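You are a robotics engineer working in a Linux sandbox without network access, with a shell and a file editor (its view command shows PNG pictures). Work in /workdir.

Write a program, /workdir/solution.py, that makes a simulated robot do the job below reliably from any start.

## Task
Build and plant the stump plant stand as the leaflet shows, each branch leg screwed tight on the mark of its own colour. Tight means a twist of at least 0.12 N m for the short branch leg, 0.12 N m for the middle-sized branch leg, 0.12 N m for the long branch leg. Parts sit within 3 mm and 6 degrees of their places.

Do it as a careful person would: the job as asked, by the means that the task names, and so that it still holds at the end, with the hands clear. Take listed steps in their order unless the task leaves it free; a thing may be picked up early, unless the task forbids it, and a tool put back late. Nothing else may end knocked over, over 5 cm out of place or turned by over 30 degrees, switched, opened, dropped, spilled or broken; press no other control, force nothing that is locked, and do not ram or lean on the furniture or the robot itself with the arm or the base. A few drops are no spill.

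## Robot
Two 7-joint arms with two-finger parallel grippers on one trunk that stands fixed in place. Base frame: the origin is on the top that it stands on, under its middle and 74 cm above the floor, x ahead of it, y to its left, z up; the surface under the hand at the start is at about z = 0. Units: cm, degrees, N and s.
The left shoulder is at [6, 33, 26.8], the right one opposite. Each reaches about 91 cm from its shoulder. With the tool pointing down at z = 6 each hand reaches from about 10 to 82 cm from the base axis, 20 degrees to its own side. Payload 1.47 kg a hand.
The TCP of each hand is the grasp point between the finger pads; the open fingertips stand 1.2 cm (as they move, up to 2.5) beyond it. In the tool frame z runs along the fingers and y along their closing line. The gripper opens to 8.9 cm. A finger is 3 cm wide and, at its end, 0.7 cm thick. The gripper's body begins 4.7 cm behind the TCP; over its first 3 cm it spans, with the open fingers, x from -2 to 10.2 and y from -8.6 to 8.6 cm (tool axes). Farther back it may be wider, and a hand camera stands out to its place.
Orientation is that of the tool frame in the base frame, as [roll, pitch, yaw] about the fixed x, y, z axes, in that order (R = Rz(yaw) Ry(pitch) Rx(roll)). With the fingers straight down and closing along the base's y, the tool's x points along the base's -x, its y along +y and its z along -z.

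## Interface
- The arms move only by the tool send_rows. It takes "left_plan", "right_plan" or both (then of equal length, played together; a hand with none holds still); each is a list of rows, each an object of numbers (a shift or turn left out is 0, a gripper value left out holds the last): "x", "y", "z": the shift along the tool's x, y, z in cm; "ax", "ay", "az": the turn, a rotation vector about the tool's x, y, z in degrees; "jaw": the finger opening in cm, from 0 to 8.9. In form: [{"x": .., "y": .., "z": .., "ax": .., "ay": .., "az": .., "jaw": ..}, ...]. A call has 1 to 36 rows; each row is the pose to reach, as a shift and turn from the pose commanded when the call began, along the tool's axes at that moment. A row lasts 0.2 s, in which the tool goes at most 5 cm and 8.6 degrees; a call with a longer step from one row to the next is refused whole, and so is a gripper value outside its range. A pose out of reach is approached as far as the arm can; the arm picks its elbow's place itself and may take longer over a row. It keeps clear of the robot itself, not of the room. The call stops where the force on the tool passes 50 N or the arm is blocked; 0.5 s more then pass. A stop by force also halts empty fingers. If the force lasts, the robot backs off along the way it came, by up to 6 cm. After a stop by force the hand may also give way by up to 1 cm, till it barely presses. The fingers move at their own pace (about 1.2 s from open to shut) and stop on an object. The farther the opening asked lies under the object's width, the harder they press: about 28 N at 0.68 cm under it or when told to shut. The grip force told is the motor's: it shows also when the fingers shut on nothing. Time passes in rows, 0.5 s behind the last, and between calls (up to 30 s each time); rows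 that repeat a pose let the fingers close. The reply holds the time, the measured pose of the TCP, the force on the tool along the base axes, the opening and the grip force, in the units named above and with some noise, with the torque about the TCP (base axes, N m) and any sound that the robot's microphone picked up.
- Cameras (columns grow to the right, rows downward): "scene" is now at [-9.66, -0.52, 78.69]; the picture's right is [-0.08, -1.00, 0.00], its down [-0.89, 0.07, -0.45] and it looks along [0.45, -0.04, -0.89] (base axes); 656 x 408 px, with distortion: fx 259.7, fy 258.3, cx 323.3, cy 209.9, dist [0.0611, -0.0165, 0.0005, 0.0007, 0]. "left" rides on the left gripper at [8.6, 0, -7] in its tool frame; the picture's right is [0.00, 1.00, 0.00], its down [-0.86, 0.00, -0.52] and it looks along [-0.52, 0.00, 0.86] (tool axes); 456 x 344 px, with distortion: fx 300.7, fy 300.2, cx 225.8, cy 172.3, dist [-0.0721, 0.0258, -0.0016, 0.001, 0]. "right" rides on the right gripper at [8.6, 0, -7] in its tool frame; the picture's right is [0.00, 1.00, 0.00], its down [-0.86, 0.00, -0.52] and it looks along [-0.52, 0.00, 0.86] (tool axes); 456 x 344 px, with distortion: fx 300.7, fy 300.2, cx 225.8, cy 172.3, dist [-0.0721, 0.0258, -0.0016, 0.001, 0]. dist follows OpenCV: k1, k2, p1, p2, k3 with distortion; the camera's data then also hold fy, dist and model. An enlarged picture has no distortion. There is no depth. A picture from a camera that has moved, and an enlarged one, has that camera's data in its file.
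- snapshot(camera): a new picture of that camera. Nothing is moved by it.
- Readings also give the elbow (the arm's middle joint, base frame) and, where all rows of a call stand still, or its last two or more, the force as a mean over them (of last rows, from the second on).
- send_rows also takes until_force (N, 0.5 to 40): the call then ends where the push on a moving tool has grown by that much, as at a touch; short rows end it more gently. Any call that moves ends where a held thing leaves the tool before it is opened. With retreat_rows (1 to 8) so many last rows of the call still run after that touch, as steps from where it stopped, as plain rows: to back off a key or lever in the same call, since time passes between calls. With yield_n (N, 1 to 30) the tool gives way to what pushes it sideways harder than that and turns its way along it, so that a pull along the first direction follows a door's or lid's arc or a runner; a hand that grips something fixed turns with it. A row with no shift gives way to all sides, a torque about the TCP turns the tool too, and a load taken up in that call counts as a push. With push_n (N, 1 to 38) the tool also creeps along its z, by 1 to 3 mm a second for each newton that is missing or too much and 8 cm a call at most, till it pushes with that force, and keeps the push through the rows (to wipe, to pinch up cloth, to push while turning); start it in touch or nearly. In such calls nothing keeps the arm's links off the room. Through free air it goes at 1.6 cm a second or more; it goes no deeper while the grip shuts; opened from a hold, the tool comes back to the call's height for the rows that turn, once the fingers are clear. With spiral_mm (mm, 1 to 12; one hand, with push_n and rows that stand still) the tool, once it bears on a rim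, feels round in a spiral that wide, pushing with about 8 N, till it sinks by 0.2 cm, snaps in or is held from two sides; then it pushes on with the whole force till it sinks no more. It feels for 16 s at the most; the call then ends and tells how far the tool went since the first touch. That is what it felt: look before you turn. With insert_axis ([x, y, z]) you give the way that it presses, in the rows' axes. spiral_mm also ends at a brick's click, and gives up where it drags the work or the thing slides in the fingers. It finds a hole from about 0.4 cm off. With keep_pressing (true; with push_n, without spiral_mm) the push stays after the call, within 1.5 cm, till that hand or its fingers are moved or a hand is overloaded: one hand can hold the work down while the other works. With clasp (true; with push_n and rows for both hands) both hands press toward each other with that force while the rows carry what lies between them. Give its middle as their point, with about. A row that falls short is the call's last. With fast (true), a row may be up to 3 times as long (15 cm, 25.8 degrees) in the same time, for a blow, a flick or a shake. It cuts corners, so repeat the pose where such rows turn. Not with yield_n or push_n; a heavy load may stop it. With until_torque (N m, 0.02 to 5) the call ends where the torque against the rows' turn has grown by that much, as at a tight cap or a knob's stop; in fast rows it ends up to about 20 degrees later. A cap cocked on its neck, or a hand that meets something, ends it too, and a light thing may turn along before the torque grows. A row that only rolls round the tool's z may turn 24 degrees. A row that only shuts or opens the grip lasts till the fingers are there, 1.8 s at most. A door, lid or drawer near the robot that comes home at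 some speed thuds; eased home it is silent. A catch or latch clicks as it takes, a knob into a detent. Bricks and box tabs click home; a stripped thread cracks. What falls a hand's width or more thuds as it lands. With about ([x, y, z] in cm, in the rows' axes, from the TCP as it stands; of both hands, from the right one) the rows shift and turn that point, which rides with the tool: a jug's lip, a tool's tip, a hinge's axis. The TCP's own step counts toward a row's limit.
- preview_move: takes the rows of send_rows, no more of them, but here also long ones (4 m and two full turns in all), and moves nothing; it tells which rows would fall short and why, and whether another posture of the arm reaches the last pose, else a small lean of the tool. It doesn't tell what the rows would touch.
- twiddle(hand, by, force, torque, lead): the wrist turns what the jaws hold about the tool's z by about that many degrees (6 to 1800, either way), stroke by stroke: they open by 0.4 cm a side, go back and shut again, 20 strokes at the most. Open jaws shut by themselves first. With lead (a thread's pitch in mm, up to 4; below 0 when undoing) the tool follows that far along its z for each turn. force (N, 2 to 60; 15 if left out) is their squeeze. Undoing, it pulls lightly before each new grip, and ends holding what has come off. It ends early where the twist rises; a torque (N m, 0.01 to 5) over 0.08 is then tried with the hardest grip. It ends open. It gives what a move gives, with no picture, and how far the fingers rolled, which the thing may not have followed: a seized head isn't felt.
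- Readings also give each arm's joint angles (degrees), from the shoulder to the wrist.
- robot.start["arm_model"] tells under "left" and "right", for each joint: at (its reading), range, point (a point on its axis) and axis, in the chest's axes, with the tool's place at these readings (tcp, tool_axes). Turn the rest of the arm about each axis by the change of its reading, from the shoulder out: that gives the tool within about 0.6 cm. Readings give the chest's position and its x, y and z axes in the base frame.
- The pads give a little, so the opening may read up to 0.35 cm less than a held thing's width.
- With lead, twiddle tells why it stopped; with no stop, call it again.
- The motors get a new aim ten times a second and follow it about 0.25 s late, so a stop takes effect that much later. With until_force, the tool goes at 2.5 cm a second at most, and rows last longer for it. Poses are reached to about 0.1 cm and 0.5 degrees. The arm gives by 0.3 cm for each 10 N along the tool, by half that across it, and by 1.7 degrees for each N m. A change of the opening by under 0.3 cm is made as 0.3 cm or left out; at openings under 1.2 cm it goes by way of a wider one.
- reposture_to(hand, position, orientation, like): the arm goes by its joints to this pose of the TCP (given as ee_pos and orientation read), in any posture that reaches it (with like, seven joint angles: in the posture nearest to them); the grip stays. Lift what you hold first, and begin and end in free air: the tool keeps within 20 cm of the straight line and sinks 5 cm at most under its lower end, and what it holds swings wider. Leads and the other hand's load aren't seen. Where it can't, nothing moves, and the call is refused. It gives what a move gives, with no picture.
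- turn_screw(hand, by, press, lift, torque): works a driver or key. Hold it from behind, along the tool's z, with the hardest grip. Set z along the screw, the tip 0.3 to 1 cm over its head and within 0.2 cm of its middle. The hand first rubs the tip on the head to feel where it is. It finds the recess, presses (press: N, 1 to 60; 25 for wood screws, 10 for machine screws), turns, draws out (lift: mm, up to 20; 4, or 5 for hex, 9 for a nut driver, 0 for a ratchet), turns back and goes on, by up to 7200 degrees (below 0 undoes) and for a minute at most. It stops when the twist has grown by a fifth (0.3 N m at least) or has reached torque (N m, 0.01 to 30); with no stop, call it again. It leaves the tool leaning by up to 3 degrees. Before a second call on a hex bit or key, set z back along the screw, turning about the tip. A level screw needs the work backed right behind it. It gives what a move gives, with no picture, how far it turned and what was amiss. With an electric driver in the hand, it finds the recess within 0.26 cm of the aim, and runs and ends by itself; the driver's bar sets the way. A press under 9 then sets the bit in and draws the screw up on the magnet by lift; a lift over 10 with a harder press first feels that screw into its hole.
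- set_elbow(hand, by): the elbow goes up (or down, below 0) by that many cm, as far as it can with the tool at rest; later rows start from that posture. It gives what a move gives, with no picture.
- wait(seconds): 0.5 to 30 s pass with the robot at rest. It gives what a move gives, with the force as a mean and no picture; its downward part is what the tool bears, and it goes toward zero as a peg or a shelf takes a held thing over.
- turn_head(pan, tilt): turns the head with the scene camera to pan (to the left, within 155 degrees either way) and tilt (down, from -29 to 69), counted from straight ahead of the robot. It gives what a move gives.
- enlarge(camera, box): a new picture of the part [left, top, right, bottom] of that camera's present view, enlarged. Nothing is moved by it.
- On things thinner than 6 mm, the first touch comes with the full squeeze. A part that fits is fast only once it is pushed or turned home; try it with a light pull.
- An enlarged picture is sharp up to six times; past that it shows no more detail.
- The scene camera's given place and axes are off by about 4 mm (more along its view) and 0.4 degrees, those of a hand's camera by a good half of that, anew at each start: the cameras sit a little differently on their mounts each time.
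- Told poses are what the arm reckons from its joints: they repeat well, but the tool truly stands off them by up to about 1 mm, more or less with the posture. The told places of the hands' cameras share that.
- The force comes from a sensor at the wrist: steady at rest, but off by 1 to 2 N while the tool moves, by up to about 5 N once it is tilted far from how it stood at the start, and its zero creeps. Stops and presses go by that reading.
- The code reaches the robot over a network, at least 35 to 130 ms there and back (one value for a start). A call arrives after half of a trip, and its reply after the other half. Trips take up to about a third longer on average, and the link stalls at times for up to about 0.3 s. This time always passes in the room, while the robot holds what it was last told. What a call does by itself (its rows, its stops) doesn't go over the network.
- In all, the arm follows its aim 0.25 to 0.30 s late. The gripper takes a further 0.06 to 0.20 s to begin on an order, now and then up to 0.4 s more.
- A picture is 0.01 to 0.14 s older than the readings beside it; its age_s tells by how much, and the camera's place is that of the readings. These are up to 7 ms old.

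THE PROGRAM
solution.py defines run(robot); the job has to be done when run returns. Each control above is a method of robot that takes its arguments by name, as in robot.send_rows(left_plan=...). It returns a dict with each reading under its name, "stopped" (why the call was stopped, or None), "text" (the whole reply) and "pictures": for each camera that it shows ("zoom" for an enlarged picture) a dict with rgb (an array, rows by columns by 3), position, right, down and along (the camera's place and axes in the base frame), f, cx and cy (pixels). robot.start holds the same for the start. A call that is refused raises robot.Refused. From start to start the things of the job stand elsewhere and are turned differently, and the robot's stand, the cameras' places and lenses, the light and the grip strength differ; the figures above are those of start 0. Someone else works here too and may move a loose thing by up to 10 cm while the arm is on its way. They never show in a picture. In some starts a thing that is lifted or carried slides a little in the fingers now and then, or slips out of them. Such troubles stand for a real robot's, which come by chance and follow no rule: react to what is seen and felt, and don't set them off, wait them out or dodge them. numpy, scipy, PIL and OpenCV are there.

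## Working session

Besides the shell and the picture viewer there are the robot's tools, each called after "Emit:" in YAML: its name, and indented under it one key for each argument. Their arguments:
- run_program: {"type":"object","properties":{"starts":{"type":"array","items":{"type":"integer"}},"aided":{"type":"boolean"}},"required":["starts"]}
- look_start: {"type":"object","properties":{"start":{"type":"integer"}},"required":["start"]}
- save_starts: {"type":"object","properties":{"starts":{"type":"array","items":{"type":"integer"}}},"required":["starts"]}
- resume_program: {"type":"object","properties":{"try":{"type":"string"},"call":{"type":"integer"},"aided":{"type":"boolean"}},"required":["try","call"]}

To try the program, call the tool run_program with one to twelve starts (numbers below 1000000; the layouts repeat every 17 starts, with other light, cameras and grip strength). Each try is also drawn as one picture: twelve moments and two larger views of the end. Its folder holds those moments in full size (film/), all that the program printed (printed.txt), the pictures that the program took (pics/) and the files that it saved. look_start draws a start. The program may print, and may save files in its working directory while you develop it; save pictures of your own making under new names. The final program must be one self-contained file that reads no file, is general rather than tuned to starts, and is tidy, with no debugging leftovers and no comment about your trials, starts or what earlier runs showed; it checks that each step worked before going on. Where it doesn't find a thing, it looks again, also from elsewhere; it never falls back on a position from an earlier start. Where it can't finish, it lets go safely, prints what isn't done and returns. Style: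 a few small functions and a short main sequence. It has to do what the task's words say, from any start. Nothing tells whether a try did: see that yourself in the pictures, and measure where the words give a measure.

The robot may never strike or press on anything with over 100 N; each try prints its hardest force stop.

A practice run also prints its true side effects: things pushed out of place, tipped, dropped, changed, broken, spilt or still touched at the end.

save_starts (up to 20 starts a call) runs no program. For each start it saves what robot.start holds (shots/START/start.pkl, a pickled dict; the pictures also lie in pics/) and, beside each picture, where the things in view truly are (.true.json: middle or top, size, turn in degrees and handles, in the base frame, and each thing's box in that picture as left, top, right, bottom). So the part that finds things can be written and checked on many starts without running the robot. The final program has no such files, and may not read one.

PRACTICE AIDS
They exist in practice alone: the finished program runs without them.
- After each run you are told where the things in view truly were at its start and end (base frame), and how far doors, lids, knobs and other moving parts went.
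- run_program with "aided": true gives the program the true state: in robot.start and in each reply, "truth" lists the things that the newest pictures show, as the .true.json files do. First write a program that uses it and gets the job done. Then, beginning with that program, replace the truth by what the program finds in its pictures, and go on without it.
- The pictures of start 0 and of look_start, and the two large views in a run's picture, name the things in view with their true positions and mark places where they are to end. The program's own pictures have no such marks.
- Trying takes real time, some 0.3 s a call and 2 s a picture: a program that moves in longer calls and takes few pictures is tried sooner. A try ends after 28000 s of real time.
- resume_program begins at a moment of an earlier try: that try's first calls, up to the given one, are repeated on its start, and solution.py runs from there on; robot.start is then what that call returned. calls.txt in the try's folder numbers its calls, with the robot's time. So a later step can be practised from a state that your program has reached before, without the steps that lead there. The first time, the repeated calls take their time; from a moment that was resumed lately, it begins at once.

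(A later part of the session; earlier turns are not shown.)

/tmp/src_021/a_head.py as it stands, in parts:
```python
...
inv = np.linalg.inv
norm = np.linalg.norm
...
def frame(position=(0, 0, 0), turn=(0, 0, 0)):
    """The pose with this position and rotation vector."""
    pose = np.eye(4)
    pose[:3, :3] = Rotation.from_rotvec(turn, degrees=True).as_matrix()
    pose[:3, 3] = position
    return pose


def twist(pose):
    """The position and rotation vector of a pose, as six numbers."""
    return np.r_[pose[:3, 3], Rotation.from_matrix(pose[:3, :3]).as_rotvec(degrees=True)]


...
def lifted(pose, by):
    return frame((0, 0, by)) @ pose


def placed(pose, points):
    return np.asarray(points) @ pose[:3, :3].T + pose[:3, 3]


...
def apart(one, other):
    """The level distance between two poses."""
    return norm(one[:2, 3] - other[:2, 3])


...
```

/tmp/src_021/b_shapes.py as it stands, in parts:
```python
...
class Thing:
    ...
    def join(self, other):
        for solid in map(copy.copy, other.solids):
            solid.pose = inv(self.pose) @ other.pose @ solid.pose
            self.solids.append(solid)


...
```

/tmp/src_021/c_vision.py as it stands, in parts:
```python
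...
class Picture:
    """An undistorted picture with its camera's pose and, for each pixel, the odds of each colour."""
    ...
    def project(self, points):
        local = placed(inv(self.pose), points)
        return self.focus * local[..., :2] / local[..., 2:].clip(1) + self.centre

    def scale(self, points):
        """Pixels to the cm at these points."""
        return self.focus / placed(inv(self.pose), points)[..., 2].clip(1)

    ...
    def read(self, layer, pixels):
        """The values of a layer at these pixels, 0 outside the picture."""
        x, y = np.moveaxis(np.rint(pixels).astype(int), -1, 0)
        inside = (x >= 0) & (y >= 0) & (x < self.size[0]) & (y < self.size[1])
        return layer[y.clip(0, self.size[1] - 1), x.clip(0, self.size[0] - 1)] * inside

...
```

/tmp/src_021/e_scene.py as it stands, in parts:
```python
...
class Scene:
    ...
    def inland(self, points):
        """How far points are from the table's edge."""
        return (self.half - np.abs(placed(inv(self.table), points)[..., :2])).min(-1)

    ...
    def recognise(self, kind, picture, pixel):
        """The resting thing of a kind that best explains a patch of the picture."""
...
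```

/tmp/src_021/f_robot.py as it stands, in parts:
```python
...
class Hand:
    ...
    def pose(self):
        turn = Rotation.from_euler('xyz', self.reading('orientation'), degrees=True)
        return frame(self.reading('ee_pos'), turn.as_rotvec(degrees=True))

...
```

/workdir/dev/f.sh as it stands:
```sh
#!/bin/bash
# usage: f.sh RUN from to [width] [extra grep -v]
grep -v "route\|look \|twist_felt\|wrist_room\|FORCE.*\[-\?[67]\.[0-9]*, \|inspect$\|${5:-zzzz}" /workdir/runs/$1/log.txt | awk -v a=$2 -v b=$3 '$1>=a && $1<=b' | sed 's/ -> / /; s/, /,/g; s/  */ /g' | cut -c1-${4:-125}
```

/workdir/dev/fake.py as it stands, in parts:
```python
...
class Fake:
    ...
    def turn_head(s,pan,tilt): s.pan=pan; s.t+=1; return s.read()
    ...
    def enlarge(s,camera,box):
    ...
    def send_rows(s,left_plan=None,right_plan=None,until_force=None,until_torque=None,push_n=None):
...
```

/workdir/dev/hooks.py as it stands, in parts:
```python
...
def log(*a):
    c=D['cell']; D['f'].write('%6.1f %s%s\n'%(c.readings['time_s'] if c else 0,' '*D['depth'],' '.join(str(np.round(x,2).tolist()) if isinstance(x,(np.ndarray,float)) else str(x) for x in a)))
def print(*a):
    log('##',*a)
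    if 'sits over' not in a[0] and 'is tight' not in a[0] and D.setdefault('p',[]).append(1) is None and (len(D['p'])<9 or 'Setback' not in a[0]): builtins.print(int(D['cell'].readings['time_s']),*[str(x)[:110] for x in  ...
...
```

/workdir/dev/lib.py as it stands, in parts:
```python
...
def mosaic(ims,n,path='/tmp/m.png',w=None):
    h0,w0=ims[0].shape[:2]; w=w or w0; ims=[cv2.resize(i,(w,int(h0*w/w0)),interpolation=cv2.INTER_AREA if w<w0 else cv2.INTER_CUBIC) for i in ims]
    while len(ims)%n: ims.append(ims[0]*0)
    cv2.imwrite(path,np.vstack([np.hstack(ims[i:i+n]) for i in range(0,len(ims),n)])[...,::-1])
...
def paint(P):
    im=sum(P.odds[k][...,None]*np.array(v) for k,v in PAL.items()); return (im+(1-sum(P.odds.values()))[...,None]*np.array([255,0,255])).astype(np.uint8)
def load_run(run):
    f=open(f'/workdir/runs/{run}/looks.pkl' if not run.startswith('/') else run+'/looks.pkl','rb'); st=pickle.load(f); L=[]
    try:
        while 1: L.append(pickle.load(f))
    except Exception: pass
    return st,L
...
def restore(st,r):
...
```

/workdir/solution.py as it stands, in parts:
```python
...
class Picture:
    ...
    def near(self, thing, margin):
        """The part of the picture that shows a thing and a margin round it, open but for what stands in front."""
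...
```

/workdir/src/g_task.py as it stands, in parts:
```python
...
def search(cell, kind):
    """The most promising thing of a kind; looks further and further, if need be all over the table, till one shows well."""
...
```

```bash
cd /workdir && grep "## Setback\|STOP" runs/021_start30/log.txt | cut -c1-150 | sed 's/  */ /g'; grep -n "survey\|orange" runs/021_start30/log.txt | sed 's/  */ /g; s/, /,/g' | awk '{print}' | cut -c1-330 | head -30; cat dev/view.py dev/at.py; sed -n 1,200p dev/lib.py | cut -c1-200
```

```text
 775.4 STOP call 514 reposture_to stopped (left hand): the arm was blocked (arm near the other arm); the commanded pose is now the measured one
 775.4 ## Setback: stopped (left hand): the arm was blocked (arm near the other arm); the commanded pose is now the measured one.
1107.8 ## Setback: the orange pot is nowhere to be seen.
1480.7 ## Setback: the orange pot is nowhere to be seen.
1777.4 STOP call 1104 reposture_to stopped (left hand): the arm was blocked (arm near the robot's body); the commanded pose is now the measured one
1777.4 ## Setback: stopped (left hand): the arm was blocked (arm near the robot's body); the commanded pose is now the measured one.
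2000.7 STOP call 1239 reposture_to stopped (left hand): the arm was blocked (arm near the other arm); the commanded pose is now the measured one
2000.7 ## Setback: stopped (left hand): the arm was blocked (arm near the other arm); the commanded pose is now the measured one.
2297.4 ## Setback: the orange pot is nowhere to be seen.
2376.9 ## Setback: the fingers missed the orange pot.
7: 16.2 survey -> slice 0.78 [10,9] | slice 0.77 [21,4] | strip 0.64 [26,16] | slice 0.49 [9,-12] | blue pot 0.88 [44,17] | yellow pot 0.84 [69,-1] | rosette 0.60 [77,-5] | barrel 0.64 [63,12] | column 0.68 [58,1] | long leg 0.68 [20,17] | middle leg 0.72 [23,-5] L90 | short leg 0.72 [39,11] L90 | saucer 0.68 [63,-18] | saucer 0
10: 34.0 peer -> missing ['orange pot']
13: 35.7 peer -> missing ['orange pot']
16: 38.4 peer -> missing ['orange pot']
19: 45.8 peer -> missing ['orange pot']
326: 693.9 peer -> missing ['orange pot']
329: 697.0 peer -> missing ['orange pot']
332: 703.2 peer -> missing ['orange pot']
335: 705.7 peer -> missing ['orange pot']
338: 708.1 peer -> missing ['orange pot']
341: 711.2 peer -> missing ['orange pot']
344: 715.1 peer -> missing ['orange pot']
347: 719.8 peer -> missing ['orange pot']
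350: 722.9 peer -> missing ['orange pot']
353: 725.6 peer -> missing ['orange pot']
356: 728.2 peer -> missing ['orange pot']
359: 731.1 peer -> missing ['orange pot']
362: 735.2 peer -> missing ['orange pot']
365: 737.6 peer -> missing ['orange pot']
368: 739.5 peer -> missing ['orange pot']
371: 742.3 peer -> missing ['orange pot']
374: 744.5 peer -> missing ['orange pot']
377: 746.4 peer -> missing ['orange pot']
378: 746.4 peer -> missing ['orange pot']
381: 749.1 peer -> missing ['orange pot']
383: 749.1 peer -> missing ['orange pot']
386: 753.2 peer -> missing ['orange pot']
390: 761.6 peer -> missing ['orange pot']
393: 763.6 peer -> missing ['orange pot']
396: 766.1 peer -> missing ['orange pot']
exec(open('/workdir/dev/lib.py').read())
# view.py RUN mode k... ; mode o=overlay r=raw p=paint
st,L=load_run(sys.argv[1]); ims=[]
for k in sys.argv[3:]:
    r=L[int(k)]; c,P,d=restore(st,r); th=c.scene.things()+[h.held.at(h.pose@h.held.pose) for h in c.hands if h.held]
    th=[t for t in th if placed(inv(P.pose),t.middle())[2]>3]
    for m in sys.argv[2]:
        im={'r':lambda:d['rgb'].copy(),'o':lambda:overlay(P,th,d['rgb']),'p':lambda:paint(P)}[m](); im=cv2.resize(im,(456,344)) if len(sys.argv)>4 else im
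        cv2.putText(im,'%s %s'%(k,r['by']),(3,12),0,.45,(255,255,0)); ims.append(im)
mosaic(ims,min(len(ims),3))
exec(open('/workdir/dev/lib.py').read())
# at.py mode RUN:time ... ; shows the last look at or before each time
ims=[]; cache={}
for a in sys.argv[2:]:
    run,t=a.split(':')
    if run not in cache: cache={run:load_run(run if '_' in run or '/' in run else sorted(glob.glob('/workdir/runs/*_start'+run))[-1].split('/')[-1])}
    st,L=cache[run]; r=[r for r in L if r['readings']['time_s']<=float(t)+.06][-1]
    c,P,d=restore(st,r); th=c.scene.things()+[h.held.at(h.pose@h.held.pose) for h in c.hands if h.held]
    th=[t for t in th if placed(inv(P.pose),t.middle())[2]>3]
    for m in sys.argv[1]:
        im={'r':lambda:d['rgb'].copy(),'o':lambda:overlay(P,th,d['rgb']),'p':lambda:paint(P)}[m](); im=cv2.resize(im,(456,344),interpolation=cv2.INTER_AREA) if len(sys.argv)>3 else im
        cv2.putText(im,'%s k%d %s'%(a,r['k'],r['by']),(3,12),0,.45,(255,255,0)); ims.append(im)
mosaic(ims,min(len(ims),3))
import pickle,sys,time,glob,os
for _n in sorted(glob.glob('/workdir/src/*.py')): exec(compile(open(_n).read(),_n,'exec'))
np.set_printoptions(suppress=True,linewidth=160)
_s=open('/workdir/dev/train0.py').read(); exec(_s[_s.index('NAMES='):_s.index('if __name__')])
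def mosaic(ims,n,path='/tmp/m.png',w=None):
    h0,w0=ims[0].shape[:2]; w=w or w0; ims=[cv2.resize(i,(w,int(h0*w/w0)),interpolation=cv2.INTER_AREA if w<w0 else cv2.INTER_CUBIC) for i in ims]
    while len(ims)%n: ims.append(ims[0]*0)
    cv2.imwrite(path,np.vstack([np.hstack(ims[i:i+n]) for i in range(0,len(ims),n)])[...,::-1])
def overlay(P,things,rgb=None):
    im=(P.rgb if rgb is None else rgb).astype(np.uint8).copy(); im[P.open==0]//=2
    if things:
        b,c=draw(things,P); e=cv2.morphologyEx(b,cv2.MORPH_GRADIENT,np.ones((2,2)))>0; im[e]=(im[e]+np.array([255,0,255]))//2
    return im
def prep(st,p,r,ref=None,mount=np.eye(4)):
    P=Picture(p,mount)
    for side in('left','right'): P.hide(Arm(st,side).balls(np.array([r[side+'_joint angles']]),8.9)[0]+(0,0,0,1))
    P.hide(POLE_BALLS)
    for so in SHAPES['post']: P.open[P.area(Thing('post',np.eye(4),[so]).points())]=0
    if ref is None:
        g=np.mgrid[10:46:1,-25:26:1].reshape(2,-1).T; px=P.project(np.c_[g,0*g[:,0]]); ok=P.read(P.open,px)>0; px=px[ok].astype(int); ref=np.median(P.rgb[px[:,1],px[:,0]],0)
    P.sort_colours(ref); return P,ref
PAL={'table':(90,130,100),'grey':(255,255,255),'wood':(230,180,110),'bark':(100,60,30),'black':(0,0,0),'yellow':(255,255,0),'red':(255,0,0),'blue':(0,80,255),'purple':(170,60,220),'teal':(0,200,200),'
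def paint(P):
    im=sum(P.odds[k][...,None]*np.array(v) for k,v in PAL.items()); return (im+(1-sum(P.odds.values()))[...,None]*np.array([255,0,255])).astype(np.uint8)
def load_run(run):
    f=open(f'/workdir/runs/{run}/looks.pkl' if not run.startswith('/') else run+'/looks.pkl','rb'); st=pickle.load(f); L=[]
    try:
        while 1: L.append(pickle.load(f))
    except Exception: pass
    return st,L
class Stub:
    class Refused(Exception): pass
def restore(st,r):
    R=Stub(); R.start=st; c=Cell(R); c.readings.update(r['readings']); s=c.scene
    s.furniture=[Thing(k,p) for k,p in r['furniture']]; s.table,s.half=r['table']
    for k,p,t in r['loose']: s.loose.append(Thing(k,p)); s.loose[-1].trust=t
    if r['stump'] is not None: s.stump=Thing('stump',r['stump'])
    s.mounted={a:Thing(*b) for a,b in r['mounted'].items()}
    for h,x in zip(c.hands,r['held']):
        h.held=x and Thing(*x); h.parked=h.pose[2,3]>90
        if h.side==r['camera']: h.mount=r['mount']
    if r['ref'] is not None: c.table_colours[r['camera']]=r['ref']
    d=dict(r['data'],rgb=cv2.imdecode(r['data']['rgb'],1))
    return c,c.develop(r['camera'],d,r['mount']),d
```

```bash
cd /workdir && cat > /tmp/t13.py <<'E'
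exec(open('/workdir/dev/lib.py').read())
st,L=load_run('021_start30'); ims=[]
tp=None
for r in L:
    for t in r['readings'].get('truth') or []:
        if 'orange' in t['name']: tp=np.array(t['centre']); break
    if tp is not None: break
print(tp, r['k'], 'table',twist(L[-1]['table'][0]),L[-1]['table'][1],[(k,twist(p).round()) for k,p in L[-1]['furniture']])
for r in L:
    if r['readings']['time_s']>2380: break
    d=r['data']; pose=Picture(dict(d,rgb=np.zeros((4,4,3),np.uint8))); px=pose.project(tp); z=placed(inv(pose.pose),tp)[2]
    W=2*d['cx'];H=2*d['cy']
    if z>3 and 0<px[0]<W and 0<px[1]<H:
        c,P,dd=restore(st,r); px=P.project(tp).astype(int); h=int(9*P.scale(tp))
        crop=lambda im:cv2.resize(cv2.getRectSubPix(im,(2*h,2*h),tuple(map(float,px))),(130,130))
        ov=dd['rgb'].copy(); ov[~P.open]//=2
        th=c.scene.recognise('orange pot',P,px)
        print(r['k'],r['camera'],int(r['readings']['time_s']),'open',P.read(P.open,px),'trust %.2f'%th.trust,'inland %.1f'%c.scene.inland(tp),end=' | ')
        im=np.vstack([crop(ov),crop(paint(P))]); cv2.putText(im,str(r['k']),(3,12),0,.45,(255,255,0)); ims.append(im)
        if len(ims)>=16: break
mosaic(ims,8)
E
python3 /tmp/t13.py
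```

```text
[84.9 -1.5  2.1] 0 table [25.3565712   1.80153656  0.          0.          0.         -0.06606293] [59.81911469 40.72284698] [('post', array([0., 0., 0., 0., 0., 0.])), ('leaflet', array([43., 32.,  0.,  0.,  0.,  0.])), ('wall', array([-34.,   2.,   0.,   0.,   0.,  -0.])), ('bench', array([25., 43.,  0.,  0.,  0., -0.]))]
0 scene 11 open True trust 0.71 inland -38.9 | 2 scene 16 open True trust 0.69 inland -38.9 | 3 scene 16 open True trust 0.83 inland 0.3 | 14 right 78 open False trust 0.00 inland 0.3 | 62 right 697 open False trust 0.00 inland 0.3 | 65 right 708 open False trust 0.00 inland 0.3 | 85 scene 782 open True trust 0.84 inland 0.3 | 90 left 808 open True trust 0.84 inland 0.3 | 138 scene 1099 open True trust 0.85 inland 0.3 | 140 scene 1115 open True trust 0.85 inland 0.3 | 142 right 1126 open True trust 0.79 inland 0.3 | 144 right 1137 open True trust 0.70 inland 0.3 | 146 right 1147 open False trust 0.00 inland 0.3 | 149 right 1163 open False trust 0.00 inland 0.3 | 157 left 1215 open True trust 0.80 inland 0.3 | 182 right 1379 open True trust 0.71 inland 0.3 | 
```

View /tmp/m.png

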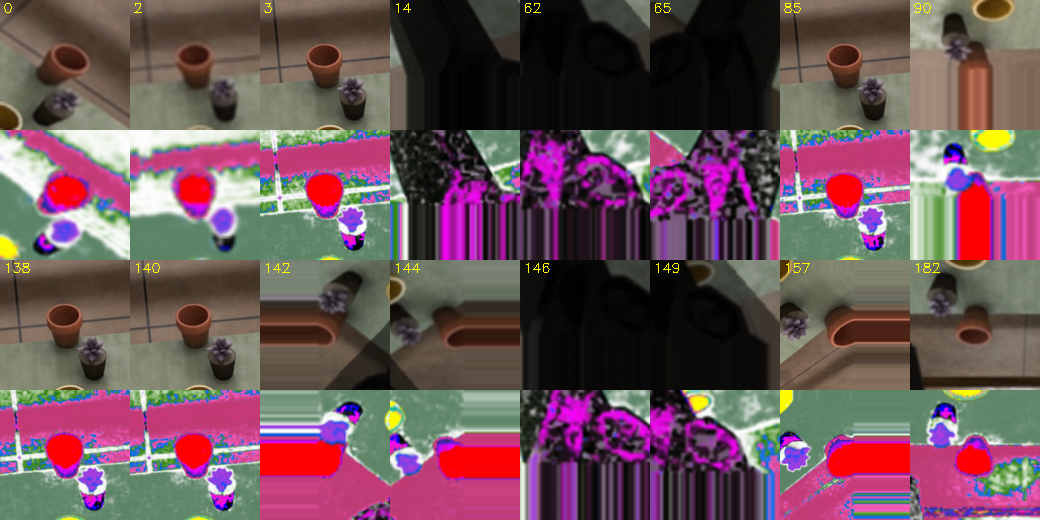

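```bash
cd /workdir && dev/f.sh 021_start30 2335 2420 150 "locate_stand\|peer" | head -24; echo; dev/f.sh 021_start19 225 275 170 "locate_stand\|peer"| cut -c1-170; echo;  dev/f.sh 021_start22 90 135 170 "locate_stand\|peer"; echo; dev/f.sh 021_start29 670 712 170 "locate_stand\|peer"; echo; dev/f.sh 021_start32 1095 1135 170 "locate_stand\|peer"
```

```text
2343.5 close_on seeming [-0.2,-0.01,0.23] [0.21,0.0] err [-0.07,0.03,-0.04] lean 0/0
2345.7 pick_up w 4.71
2350.2 load moved [0.02,0.0,-0.08] [0.0,-0.0] d 0.08 w 4.71 err [-0.0,-0.03,-0.03] lean 0/0
2359.1 touch_down 0.03 off [0.05,0.02] [-1.8,0.0,0.9]
2362.3 release orange pot 0.60 [69,-14] tilt -50
2362.3 pick_up orange pot 0.60 [69,-14] right cost 2.1 tilt -0 w 6.2
2368.4 scrutinise orange pot 0.81 [69,-14] err [-0.03,-0.01,-0.05] lean 0/0
2376.9 ## Setback: the fingers missed the orange pot.
2379.7 REFUSED reposture_to it found no way there; nothing moved
2381.9 swing right True 1 [16.0,16.0,0.0,61.0,-0.0,52.0,47.0] [16.0,16.0,1.0,60.0,-0.0,52.0,47.0]
2384.1 swing right True 1 [17.0,-12.0,0.0,50.0,0.0,40.0,47.0] [15.0,-12.0,1.0,51.0,1.0,39.0,46.0]
2385.6 lose orange pot 0.81 [69,-14] review
2385.6 admit orange pot 0.76 [75,-22] err [-0.45,0.25,-0.05] lean 0/0
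2385.6 survey strip 0.81 [26,16] | blue pot 0.88 [44,17] | yellow pot 0.72 [69,-1] | rosette 0.55 [78,-5] | barrel 0.67 [63,12] | column 0.60 [59,1] |
2394.3 seat red 2 True trust 0.82 [0.04,-0.02,0.0] err [-0.04,-0.02,0.05] lean 0/0
2397.6 seat yellow 2 True trust 0.87 [0.05,0.05,-0.0] err [-0.1,0.01,0.05] lean 0/0
2400.3 seat blue 2 True trust 0.86 [-0.03,0.0,0.0] err [-0.02,-0.0,0.05] lean 0/0
2400.3 pick_up orange pot 0.76 [75,-22] right cost 2.8 tilt -0 w 6.2
2413.7 scrutinise orange pot 0.81 [76,-22] err [0.03,-0.01,-0.05] lean 0/0

 236.2 scrutinise middle leg 0.71 [13,10] L90 err [-0.02,-0.03,0.05] lean 90/90 dyaw 0.4
 236.2 admit long leg 0.76 [25,7] err [0.19,-0.5,-1.25] lean 0/0
 246.7 ## Setback: the fingers missed the middle leg.
 253.9 lose middle leg 0.71 [13,10] L90 review
 253.9 admit middle leg 0.79 [18,17] L90 err [0.53,0.01,0.05] lean 90/90 dyaw 89.7
 253.9 survey slice 0.77 [23,-4] | strip 0.77 [30,3] | slice 0.78 [10,-21] | slice 0.59 [3,-12] | orange pot 0.74 [49,-26] | blue pot 0.80 [48,-17] | yellow pot 0.90 [66,
 253.9 pick_up middle leg 0.79 [18,17] L90 left cost 9.5 tilt 33 w 3.7

 101.1 scrutinise short leg 0.62 [33,27] L90 err [-0.04,-0.0,0.05] lean 90/90 dyaw 0.2
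 112.9 ## Setback: the fingers missed the short leg.
 119.5 lose short leg 0.62 [33,27] L90 review
 119.5 admit short leg 0.57 [37,30] L90 err [-0.44,-1.12,0.05] lean 90/90 dyaw 89.6
 119.5 survey slice 0.70 [23,22] | slice 0.78 [35,5] | slice 0.71 [35,19] | strip 0.55 [46,16] | orange pot 0.72 [54,-41] | blue pot 0.73 [45,-43] | yellow pot 0.83 [44,-
 119.5 pick_up short leg 0.57 [37,30] L90 right cost 8.6 tilt 33 w 3.7

 675.5 touch_down -0.02 off [0.06,-0.03] [-0.4,-0.1,0.5]
 679.1 release slice 0.60 [41,9] z10.6 tilt -0
 679.1 seat yellow 1 True trust 0.68 [-0.1,0.05,-0.38] err [0.05,0.07,0.05] lean 0/0 dyaw -0.0
 679.1 ## The slice sits over the yellow mark.
 679.1 pick_up slice 0.60 [17,6] right cost 0.9 tilt -0 w 7.3
 681.9 scrutinise slice 0.78 [17,6] err [0.07,-0.03,0.0] lean 0/0 dyaw 1.3 hole 0.92
 691.1 ## Setback: the fingers missed the slice.
 699.2 lose slice 0.78 [17,6] review
 699.2 admit slice 0.77 [23,1] err [-0.86,-0.01,-0.0] lean 0/0 dyaw 0.1
 699.2 survey strip 0.75 [24,15] | orange pot 0.77 [81,7] | blue pot 0.71 [73,-1] | yellow pot 0.92 [68,14] | rosette 0.62 [57,11] | barrel 0.68 [69,7] | column 0.56 [52,
 710.8 seat red 1 True trust 0.55 [0.29,-0.23,-0.18] err [0.04,0.08,0.05] lean 0/0 dyaw -1.7

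1098.1 pick_up rosette 0.59 [41,-52] right cost 0.8 tilt -0 w 5.2
1101.0 scrutinise rosette 0.57 [41,-52] err [-0.02,0.15,0.0] lean 0/0
1111.1 ## Setback: the fingers missed the rosette.
1119.1 lose rosette 0.57 [41,-52] review
1119.1 admit rosette 0.45 [41,-44] err [0.32,-0.07,0.0] lean 0/0
1119.1 survey strip 0.55 [47,-13] | barrel 0.51 [15,-61] | column 0.58 [42,-72] | long leg 0.68 [25,-25] | rosette 0.45 [41,-44] missing []
1133.0 seat red 3 True trust 0.78 [-0.04,0.03,-0.0] err [0.04,0.07,0.05] lean 0/0
```

```bash
cd /workdir && dev/f.sh 021_start28 765 960 150 "locate_stand\|peer\|REFUSED\|swing\|seat" | head -40; echo; dev/f.sh 021_start32 718 830 150 "locate_stand\|peer\|REFUSED\|swing\|seat"; echo; dev/f.sh 021_start33 700 800 200 "locate_stand\|peer\|REFUSED\|swing\|seat"
```

```text
 765.0 touch_down -0.03 off [0.03,0.04] [0.1,0.0,0.8]
 768.6 release orange pot 0.60 [18,-19] z10.2 tilt -0
 768.6 ## The orange pot sits over the red mark.
 768.6 pick_up blue pot 0.70 [10,-42] right cost 6.9 tilt 33 w 6.2
 781.1 scrutinise blue pot 0.68 [10,-42] err [-0.06,0.05,-0.05] lean 0/0
 786.4 ## Setback: the fingers did not get down to the blue pot.
 795.0 survey strip 0.64 [42,5] | yellow pot 0.62 [27,-44] | rosette 0.64 [44,-47] | barrel 0.64 [35,-50] | column 0.38 [36,-34] | blue pot 0.68 [10,-
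 813.5 pick_up blue pot 0.68 [10,-42] right cost 7.3 tilt 33 w 6.2
 828.2 scrutinise blue pot 0.72 [10,-42] err [-0.08,0.06,-0.05] lean 0/0
 833.3 ## Setback: the fingers did not get down to the blue pot.
 841.1 survey strip 0.64 [42,5] | yellow pot 0.62 [27,-44] | rosette 0.55 [44,-47] | barrel 0.66 [35,-50] | column 0.56 [36,-34] | blue pot 0.72 [10,-
 859.6 shove blue pot 0.72 [10,-42]
 859.6 ## Setback: no hand can get at the blue pot.
 867.8 survey strip 0.64 [42,5] | yellow pot 0.62 [27,-44] | rosette 0.55 [44,-47] | barrel 0.62 [35,-50] | column 0.56 [36,-34] | blue pot 0.72 [10,-
 890.1 pick_up blue pot 0.72 [10,-42] right cost 8.8 tilt 33 w 6.2
 902.3 scrutinise blue pot 0.77 [10,-42] err [-0.07,0.03,-0.05] lean 0/0
 911.7 close_on seeming [0.09,0.0,-0.2] [-3.25,0.0] err [0.0,-0.0,-0.03] lean 0/0
 913.1 pick_up w 4.77
 922.4 load moved [-0.22,0.02,0.45] [3.88,-0.0] d 0.51 w 4.77 err [-0.09,0.07,-0.07] lean 0/0 ADOPT err [-0.15,-0.34,-0.34] lean 4/0
 931.2 touch_down -0.21 off [-0.01,-0.01] [-0.7,-0.2,0.7]
 933.8 release blue pot 0.60 [19,3] tilt 37
 933.8 pick_up blue pot 0.60 [19,3] right cost 1.2 tilt -0 w 6.2
 935.9 scrutinise blue pot 0.78 [19,4] err [0.0,0.09,-0.05] lean 0/0
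 946.4 close_on seeming [0.0,0.02,0.04] [2.51,0.0] err [-0.08,0.12,-0.03] lean 0/0
 947.7 pick_up w 4.77
 947.7 mount right yellow 3
 952.0 load moved [-0.14,0.02,0.12] [-0.78,-0.0] d 0.19 w 4.77 err [-0.05,0.15,0.08] lean 0/0 ADOPT err [0.02,0.03,-0.04] lean 1/0

 725.5 touch_down 0.0 off [0.04,-0.02] [0.0,-0.1,0.3]
 729.0 release slice 0.60 [23,-30] z8.1 tilt 0
 729.0 ## The slice sits over the red mark.
 729.0 pick_up slice 0.76 [6,-20] right cost 5.9 tilt -0 w 7.3
 735.4 scrutinise slice 0.76 [6,-20] err [-0.03,0.04,0.0] lean 0/0 dyaw 0.3 hole 0.94
 740.7 ## Setback: the fingers did not get down to the slice.
 748.7 survey slice 0.75 [36,-9] | strip 0.55 [47,-13] | blue pot 0.88 [51,-63] | rosette 0.59 [41,-52] | saucer 0.80 [39,-60] | saucer 0.84 [47,-39] 
 761.7 pick_up slice 0.75 [36,-9] right cost 1.4 tilt -0 w 7.3
 770.4 scrutinise slice 0.71 [36,-9] err [0.06,0.07,0.0] lean 0/0 dyaw -0.3 hole 0.9
 779.3 close_on seeming [-0.16,-0.01,0.13] [-0.49,-0.07] err [0.07,0.06,0.0] lean 0/0 dyaw -0.3
 780.7 pick_up w 5.81
 780.7 mount right yellow 1
 783.6 load moved [-0.07,-0.03,0.18] [0.04,-2.33] d 0.23 w 5.81 err [0.12,-0.05,0.11] lean 0/0 dyaw -2.0 ADOPT err [0.06,0.0,-0.07] lean 0/0 dyaw 0.4
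 791.2 touch_down -0.04 off [0.1,0.0] [-0.3,-0.1,0.5]
 794.8 release slice 0.60 [26,-38] z10.6 tilt 0
 794.8 ## The slice sits over the yellow mark.
 794.8 pick_up slice 0.76 [6,-20] left cost 5.3 tilt 20 w 7.3
 808.6 scrutinise slice 0.47 [6,-20] err [0.09,0.18,0.0] lean 0/0 dyaw -1.3 hole 0.93
 818.6 close_on seeming [-0.02,-0.05,0.14] [-0.31,-1.29] err [0.05,0.02,0.03] lean 0/0 dyaw -1.3
 820.0 pick_up w 5.81
 822.6 STOP call 579 reposture_to stopped (left hand): the held thing left the tool; the commanded pose is now the measured one
 822.6 lose slice 0.00 [12,-12] z6.7 act
 822.6 ## Setback: the slice slipped out of the fingers.
 828.8 admit slice 0.75 [11,-14] err [0.51,-0.01,0.0] lean 0/0 dyaw 1.2
 828.8 survey strip 0.55 [47,-13] | blue pot 0.81 [51,-62] | rosette 0.58 [41,-52] | saucer 0.76 [39,-60] | saucer 0.84 [47,-39] | orange pot 0.71 [26

 707.8 release slice 0.60 [33,-31] z10.7 tilt 0
 707.8 ## The slice sits over the yellow mark.
 707.8 pick_up slice 0.70 [7,-9] right cost 14.5 tilt 20 w 6.4
 723.6 scrutinise slice 0.73 [7,-9] err [0.04,0.03,0.0] lean 0/0 dyaw -0.1 hole 0.91
 723.6 ## Setback: no hand can get at the slice.
 734.1 survey strip 0.68 [22,-1] | orange pot 0.74 [62,-40] | blue pot 0.75 [67,-24] | yellow pot 0.92 [42,-22] | rosette 0.56 [48,-31] | barrel 0.61 [31,-50] | column 0.56 [42,-41] | saucer 0.57 [48,
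 745.6 pick_up slice 0.73 [7,-9] right cost 16.6 tilt -20 w 6.4
 762.2 scrutinise slice 0.69 [7,-9] err [0.02,0.05,0.0] lean 0/0 dyaw -0.5 hole 0.95
 772.9 close_on seeming [-0.21,-0.04,0.16] [-0.6,-1.15] err [-0.01,0.01,0.04] lean 0/0 dyaw -0.5
 774.2 pick_up w 5.8
 791.6 load moved [0.1,0.03,-0.05] [0.36,0.27] d 0.12 w 5.8 err [-0.0,0.06,0.01] lean 0/0 dyaw -0.7
 799.4 touch_down 0.01 off [-0.01,0.02] [0.9,0.4,-0.4]
```

```bash
cd /workdir && python3 dev/at.py o 021_start28:786 021_start28:833 021_start28:859.6 021_start32:740 021_start33:723 021_start33:740
```

```text
(no output)
```

View /tmp/m.png

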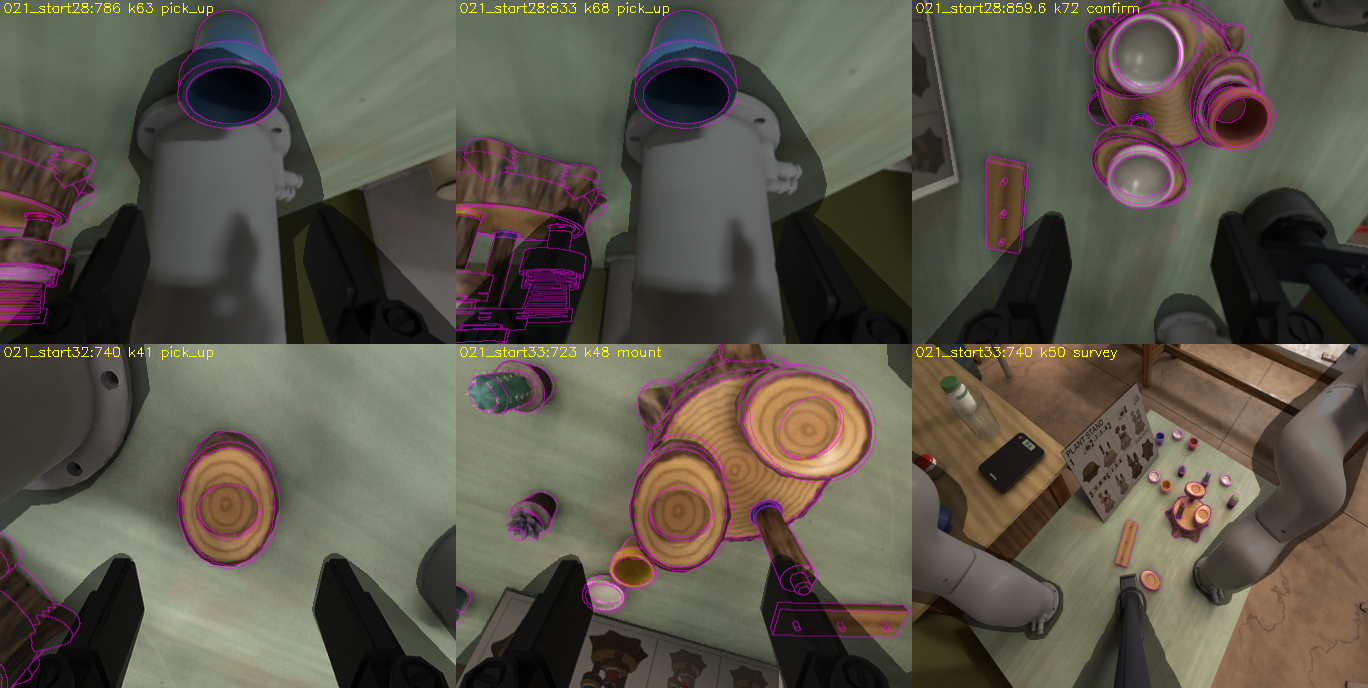

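```bash
cd /workdir && ls runs/021_start28 runs/021_start32 | head -20; awk '{print}' runs/021_start28/calls.txt | grep -n "78[0-9]\.[0-9]" | cut -c1-220 | head -12; grep -n "look 63 \|look 68 " runs/021_start28/log.txt; grep -n "look 41 " runs/021_start32/log.txt; cat src/d_arm.py
```

```text
runs/021_start28:
calls.txt
film
film.png
log.txt
looks.pkl
pics
printed.txt
solution.py

runs/021_start32:
calls.txt
film
film.png
log.txt
looks.pkl
pics
printed.txt
solution.py
521:521 781.1 s reposture_to
522:522 781.1 s enlarge
523:523 784.0 s send_rows
524:524 784.8 s send_rows
525:525 786.4 s send_rows
526:526 787.6 s send_rows
527:527 789.2 s send_rows
355: 781.1  look 63 right call 526
378: 828.2  look 68 right call 555
297: 735.4  look 41 right call 518

# ---------------------------------------------------------------- the arms

# Balls (link, x, y, z, radius) that enclose the right arm when it stands straight up, from its base axis.
ARM_BALLS = np.array([
    (0, 0, 0, 0, 6.6), (0, -6.5, 0, 3.5, 3.5), (0, 0, 0, 6, 5.4), (0, 0, 0, 10.5, 5.4), (0, 0, 0, 15, 5.4),
    (1, 0, 0, 20, 5.5), (1, 0, 1, 26.8, 5.8),
    (2, 0, 8, 26.8, 5.6), (2, 0, 8, 32, 5.4), (2, 0, 6.5, 37, 5.3), (2, 0, 1, 40, 5), (2, 0, 0, 45, 5),
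    (3, 1, 1, 50, 5.2), (3, 5.2, -0.5, 56.1, 5.2), (3, 5.2, 4, 55.5, 5),
    (4, 5.2, -6, 56.1, 4.9), (4, 1.5, -6, 61, 4.7), (4, -2, -4.5, 66, 4.7), (4, -2.5, 0, 68, 4.6), (4, -2.5, 0, 73, 4.5),
    (5, -2.5, 0, 78, 4.7), (5, -2.5, 2.5, 84, 4.7), (5, -2.5, -2.5, 84, 4.7), (5, -2.5, 3, 90.3, 4.6),
    (5, -2.5, -3, 90.3, 4.6),
    (6, -6, 0, 90.3, 4.5), (6, -10.1, 0, 88.5, 4.6), (6, -10.1, 0, 94, 4.5)])
# Balls (x, y, z, radius) in the tool frame for the gripper's body and the camera.
BODY_BALLS = np.array(
    [(0.3, y, -7.3, 2.7) for y in (-2.6, 0, 2.6)] + [(0, y, z, 3.9) for y in (-1.5, 1.5) for z in (-11, -16)]
    + [(-3.8, 0, -10, 2.3), (5.5, 0, -10.8, 2.2), (9.1, -1, -8.3, 2.4), (9.1, 1, -8.3, 2.4)])
BALL = np.array([point / norm(point) for point in itertools.product((-1, -0.4, 0.4, 1), repeat=3)])
POLE_BALLS = np.linspace((0, 0, 11, 2.3), (-13, 0, 68, 2.3), 20)
# Joint angles: out of the way; elbow up; and with the forearm rolled over, which reaches nearer to the shoulder.
PARKED = (30, -3, 0, 31, 0, 5)
POSTURES = [(0, 10, 0, 130, 0, 40), (90, -32, -75, 163, 127, -38), (-90, -32, 75, 163, -127, -38)]
OPEN = 8.9


def fingertip(width):
    """How far the fingertips stand beyond the TCP."""
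    return np.sqrt(30.25 - (width / 2 - 0.9) ** 2) - 3


def finger_balls(width):
    y, z = width / 2, fingertip(width)
    one = [(x, y + 0.35, z - 0.35, 0.35) for x in (-1.25, -0.4, 0.4, 1.25)]
    one += [(x, y + 0.67, z - back, 0.67) for x in (-0.95, 0, 0.95) for back in (1.3, 2.5, 3.7)]
    one += [(0, y + 1.3, z - 5.2, 1.1), (0, y + 2.3, z - 6.5, 1.1), (0, y + 3.3, -5.9, 1.3)]
    return np.vstack([one, np.multiply(one, (1, -1, 1, 1))])


def carried(poses, balls):
    """Balls given in a frame, for each of that frame's poses."""
    centres = balls[:, :3] @ poses[:, :3, :3].transpose(0, 2, 1) + poses[:, None, :3, 3]
    return np.concatenate([centres, np.broadcast_to(balls[:, 3:], (*centres.shape[:2], 1))], 2)


def ball_gaps(balls, others):
    spans = norm(balls[:, :, None, :3] - others[..., None, :, :3], axis=3)
    return (spans - balls[:, :, None, 3] - others[..., None, :, 3]).min((1, 2))


def stride(start, end):
    """The way between postures, in degrees that count the more the nearer their joint is to the shoulder."""
    return np.abs(np.subtract(end, start)) @ (1, 1, 0.75, 0.75, 0.5, 0.5, 0.25)


def skin(balls, margin):
    """Points round these balls."""
    return (balls[:, None, :3] + (balls[:, None, 3:] + margin) * BALL).reshape(-1, 3)


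class Arm:
    """The kinematics and the shape of one arm, for many postures at once."""

    def __init__(self, start, side):
        model = start['arm_model'][side]
        chest = np.vstack([np.c_[np.transpose(start['chest axes']), start['chest position']], (0, 0, 0, 1)])
        tool = chest @ frame(model['tcp'], Rotation.from_matrix(np.transpose(model['tool_axes'])).as_rotvec(degrees=True))
        self.low, self.high = np.transpose(model['range']) + np.array([[4], [-4]])
        self.low[3] = 31
        self.base = placed(chest, model['point'][0]) * (1, 1, 0)
        self.mirror = 1 if side == 'right' else -1
        self.screws = np.zeros((7, 4, 4))
        for screw, axis, point in zip(self.screws, model['axis'], placed(chest, model['point'])):
            screw[:3, :3] = np.cross(np.eye(3), chest[:3, :3] @ axis / norm(axis))
            screw[:3, 3] = -screw[:3, :3] @ point
        straighten = self.links(-np.array([model['at']]))[0]
        self.screws = straighten[:7] @ self.screws @ inv(straighten[:7])
        self.tool = straighten[7] @ tool

    def links(self, joints):
        """How far each link is displaced from the straight posture."""
        angle = np.radians(joints)[..., None, None]
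        turns = np.eye(4) + np.sin(angle) * self.screws + (1 - np.cos(angle)) * (self.screws @ self.screws)
        still = np.broadcast_to(np.eye(4), (len(joints), 4, 4))
        return np.stack(list(itertools.accumulate(turns.transpose(1, 0, 2, 3), np.matmul, initial=still)), 1)

    def poses(self, joints):
        return self.links(joints)[:, 7] @ self.tool

    def guesses(self, poses, posture):
        """Joint angles like a posture's, but turned towards each of these tool poses."""
        joints = np.tile(np.r_[posture, 0.0], (len(poses), 1))
        joints[:, 0] += heading((poses[:, :3, 3] - 22 * poses[:, :3, 2] - self.base).T) * self.mirror
        joints[:, 6] = heading((inv(self.poses(joints)) @ poses)[:, :2, 0].T) * self.mirror
        return joints

    def postures(self, poses, joints):
        """The joint angles for these tool poses that lie nearest to the given ones, and whether they get there."""
        joints = np.array(joints, float)
        for _ in range(25):
            links = self.links(joints)
            tool = links[:, 7] @ self.tool
            turn = Rotation.from_matrix(poses[:, :3, :3] @ tool[:, :3, :3].transpose(0, 2, 1)).as_rotvec()
            error = np.c_[poses[:, :3, 3] - tool[:, :3, 3], 20 * turn]
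            screws = links[:, :7] @ self.screws @ inv(links[:, :7])
            speeds = np.dstack([(screws @ tool[:, None, :, 3:])[..., :3, 0], 20 * screws[..., [2, 0, 1], [1, 2, 0]]])
            stiffness = (1, 1, 25, 1, 2, 1, 1) + 1e4 * ((joints == self.low) | (joints == self.high))
            step = np.linalg.solve(speeds @ speeds.transpose(0, 2, 1) + stiffness[:, None] * np.eye(7),
                                   speeds @ error[..., None])[..., 0]
            joints += np.degrees(step / (np.abs(step).max(1, keepdims=True) / 0.4).clip(1))
            joints[:, :6] = joints[:, :6].clip(self.low[:6], self.high[:6])
            joints[:, 6] = (joints[:, 6] + 180) % 360 - 180
        return joints, (norm(error, axis=1) < 0.05) & (np.abs(joints[:, 6]) < self.high[6])

    def balls(self, joints, width):
        """Balls round the links, then the gripper's body, then the fingers."""
        links = self.links(joints)
        centres = np.c_[ARM_BALLS[:, 1:4] * (1, self.mirror, 1) + self.base, np.ones(len(ARM_BALLS))]
        arm = (links[:, ARM_BALLS[:, 0].astype(int)] @ centres[..., None])[..., 0]
        arm[..., 3] = ARM_BALLS[:, 4]
        return np.concatenate([arm, carried(links[:, 7] @ self.tool, np.vstack([BODY_BALLS, finger_balls(width)]))], 1)
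```

```bash
cd /workdir && cat > /tmp/t14.py <<'E'
import glob,re,sys,numpy as np
R={l:[] for l in range(5)}
for d in sorted(glob.glob('/workdir/runs/%s_*'%sys.argv[1])):
    cur=None
    for line in open(d+'/log.txt'):
        m=re.search(r' mount (\w+) (\w+) (\d)',line)
        if m: cur=int(m.group(3))
        if 'release' in line or 'Setback' in line: cur=None
        m=re.search(r'touch_down -> (-?[\d.]+)',line)
        if m and cur is not None: R[cur].append([float(m.group(1))]); t0=float(line.split()[0])
        m=re.search(r'feel_for_seat -> (\w+) \[([^\]]*)\]',line)
        if m and cur is not None: R[cur][-1]+= [m.group(1)[0],round(float(line.split()[0])-t0),float(m.group(2).split(',')[2])]
for l in R:
    ok=[r[0] for r in R[l] if len(r)==1]
    print(l,len(R[l]),'direct',len(ok),np.percentile(ok,[0,50,90,100]).round(2) if ok else '',' '.join('%.2f%s%d>%.2f'%tuple(r) for r in R[l] if len(r)>1))
E
python3 /tmp/t14.py 021; python3 /tmp/t14.py 020; grep -n "605.8\|606\.\|60[7-9]\.\|61[0-5]\." runs/021_start18/calls.txt | head; grep "locate_stand" runs/021_start18/log.txt | awk '$1>590 && $1<680' | sed 's/  */ /g'
```

```text
0 36 direct 23 [0.22 0.41 0.51 0.6 ] 0.70T1>0.43 0.81T1>0.57 0.75T1>0.42 0.79T2>0.42 0.71T1>0.44 0.66T2>0.41 0.62T7>0.59 0.90T4>0.60 0.73T2>0.60 0.65T1>0.40 0.85T1>0.57 0.66T2>0.59 0.80T1>0.42
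1 45 direct 19 [-0.08 -0.02  0.05  0.29] 0.87T5>0.31 0.57T1>0.13 0.81F15>1.05 1.00F15>1.09 0.86T4>0.37 0.84T4>0.45 0.78T5>0.43 0.80T1>0.44 0.86T12>0.45 0.69T3>0.24 0.47T1>0.28 0.57F15>0.81 0.50F15>0.78 0.52F15>0.84 1.00T4>0.37 0.69T1>0.30 0.71T2>0.43 0.86F16>0.96 0.71T1>0.42 0.84T4>0.21 0.47T1>0.18 0.51T1>0.25 0.88T4>0.39 0.69T1>0.32 0.87T11>0.09 0.52T1>0.37
2 40 direct 36 [-0.2  -0.03  0.08  0.16] 0.26F16>0.29 0.25F16>0.32 0.43F16>0.30 0.73F16>0.71
3 36 direct 36 [-0.1  -0.03  0.01  0.06] 
4 36 direct 36 [-1.06 -0.11 -0.08 -0.01] 
0 35 direct 28 [-0.44  0.41  0.52  0.59] 0.73T1>0.60 0.77T1>0.45 0.62T1>0.49 0.75T1>0.44 0.77T1>0.40 0.80T2>0.44 0.82T1>0.47
1 37 direct 21 [-0.29 -0.13  0.2   0.39] 0.47T1>0.21 1.05F10>1.00 1.01F15>1.12 0.61T1>0.39 0.60T1>0.24 0.63T2>0.20 0.70T1>0.38 0.56T1>0.27 0.58T1>0.27 0.60T2>0.42 0.64T1>0.22 0.62T1>0.31 0.65T1>0.36 0.90F16>1.16 0.76T4>0.36 0.81T4>0.40
2 32 direct 31 [-0.2  -0.08  0.1   0.18] 0.64F16>0.65
3 58 direct 58 [-0.38 -0.12 -0.06  0.03] 
4 28 direct 28 [-0.34 -0.13  0.07  0.15] 
373:373 605.8 s reposture_to
374:374 605.8 s enlarge
375:375 606.8 s send_rows
376:376 609.5 s send_rows
377:377 611.1 s send_rows
378:378 611.9 s send_rows
379:379 612.7 s send_rows
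380:380 614.5 s send_rows
381:381 615.7 s send_rows
 605.8 locate_stand -> True [35.22, -17.13, -21.45] err [-0.08, 0.07, 0.0] lean 0/0 dyaw 0.5
 632.0 locate_stand -> True [35.14, -17.06, -22.23] err [-0.06, 0.04, 0.0] lean 0/0 dyaw -0.2
 659.4 locate_stand -> True [35.12, -17.13, -22.58] err [0.02, -0.03, 0.0] lean 0/0 dyaw 0.4
```

```bash
cd /workdir && cp solution.py /tmp/solution_021.py && cat src/a_head.py > solution.py && cat >> solution.py <<'E'

np.set_printoptions(suppress=True, linewidth=200, precision=2)
ROW = ('x', 'y', 'z', 'ax', 'ay', 'az')
class H:
    def __init__(s, robot, side): s.robot, s.side, s.r = robot, side, dict(robot.start)
    def g(s, n): return np.array(s.r[s.side+'_'+n], float)
    @property
    def pose(s): return frame(s.g('ee_pos'), Rotation.from_euler('xyz', s.g('orientation'), degrees=True).as_rotvec(degrees=True))
    def send(s, rows, **o):
        r = s.robot.send_rows(**{s.side+'_plan': rows}, **o); s.r.update(r); return r['stopped']
    def move(s, goal, step=4, **o):
        sh = twist(inv(s.pose) @ goal); n = int(max(norm(sh[:3])/step, norm(sh[3:])/8))+1
        return s.send([dict(zip(ROW, (sh*k/n).tolist())) for k in range(1, n+1)], **o)
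    def centre(s, goal):
        for _ in range(3):
            s.move(goal, 2)
            if apart(s.pose, goal) < .04: return
def tr(h, name, near):
    c=[t for t in h.r['truth'] if t['name']==name]
    return min(c,key=lambda t:norm(np.array(t['centre'][:2])-near[:2])) if c else None
def run(robot):
    h = H(robot, 'right')
    if robot.start['time_s'] > 700:
        print(h.pose[:3,3], h.g('joint angles'), h.g('ft_force'))
        work = lifted(h.pose, -7); sh = twist(inv(h.pose) @ work)
        print(robot.preview_move(right_plan=[dict(zip(ROW, (sh*k/14).tolist())) for k in range(1, 15)])['text'][:700])
        print(h.move(work, .5, until_force=5), h.pose[:3,3]-work[:3,3], h.g('ft_force'), h.g('joint angles')); print(h.r['text'][:500])
        h.send([{}]*3); print(h.g('ft_force'))
        robot.snapshot(camera='right'); robot.turn_head(pan=-65,tilt=63); robot.enlarge(camera='scene',box=[200,130,456,330])
        print(h.move(work, .5, until_force=8), h.pose[:3,3]-work[:3,3], h.g('ft_force'), h.g('joint angles'))
        return
    h.r.update(robot.snapshot(camera='right'))
    p = h.pose[:3,3]; S=tr(h,'log slice',p); L=tr(h,'short branch leg',p); st=tr(h,'stump foot',p)
    work = frame(np.r_[np.array(L['centre'][:2])-S['centre'][:2], 9.05-S['centre'][2]]) @ h.pose
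    print(S['centre'],L['centre'],st['centre'],st['yaw'],work[:3,3])
    def rel(): return h.pose[:3,3]-work[:3,3]
    def A(): h.send([{}]*8, push_n=6, yield_n=1.5)
    def B(): h.send([{}]*2, push_n=4, spiral_mm=4)
    def C(): h.send([{}]*8, push_n=9)
    def D():
        for k in range(1,20):
            if rel()[2]<.45: break
            t=k**.5*3.4; q=placed(inv(h.pose), placed(trial,(np.cos(t)*t/45,np.sin(t)*t/45,0)))
            h.send([{'x':q[0],'y':q[1]}]*4, push_n=3)
    for off in [(0,0),(.17,0),(0,-.17),(-.2,.2),(.1,.33)]:
        for m in (A,B,C,D):
            trial=frame((*off,0))@work
            h.move(lifted(trial,1.6),1); h.centre(lifted(trial,1.35)); h.send([{}]*3); f0=h.g('ft_force')
            h.move(lifted(trial,-1.2),.12,until_force=2.5); a=rel(); h.send([{}]*3); fa=h.g('ft_force')-f0; t0=h.r['time_s']
            try: m()
            except robot.Refused as e: print('refused',e)
            print(off,m.__name__,a,fa.round(1),'->',rel(),(h.g('ft_force')-f0).round(1),'t%.0f'%(h.r['time_s']-t0),'turn',twist(inv(work)@h.pose)[3:].round(1),(h.r['stopped'] or '')[24:100] if m is B else '')
            h.move(lifted(h.pose,1.6-rel()[2]),.3)
        h.r.update(robot.snapshot(camera='right')); S=tr(h,'log slice',p); st=tr(h,'stump foot',p); print('  slice in hand',np.array(S['centre'])-h.pose[:3,3],S['tilt'],'stump',st['centre'],st['yaw'])
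E
echo ok
```

```text
ok
```

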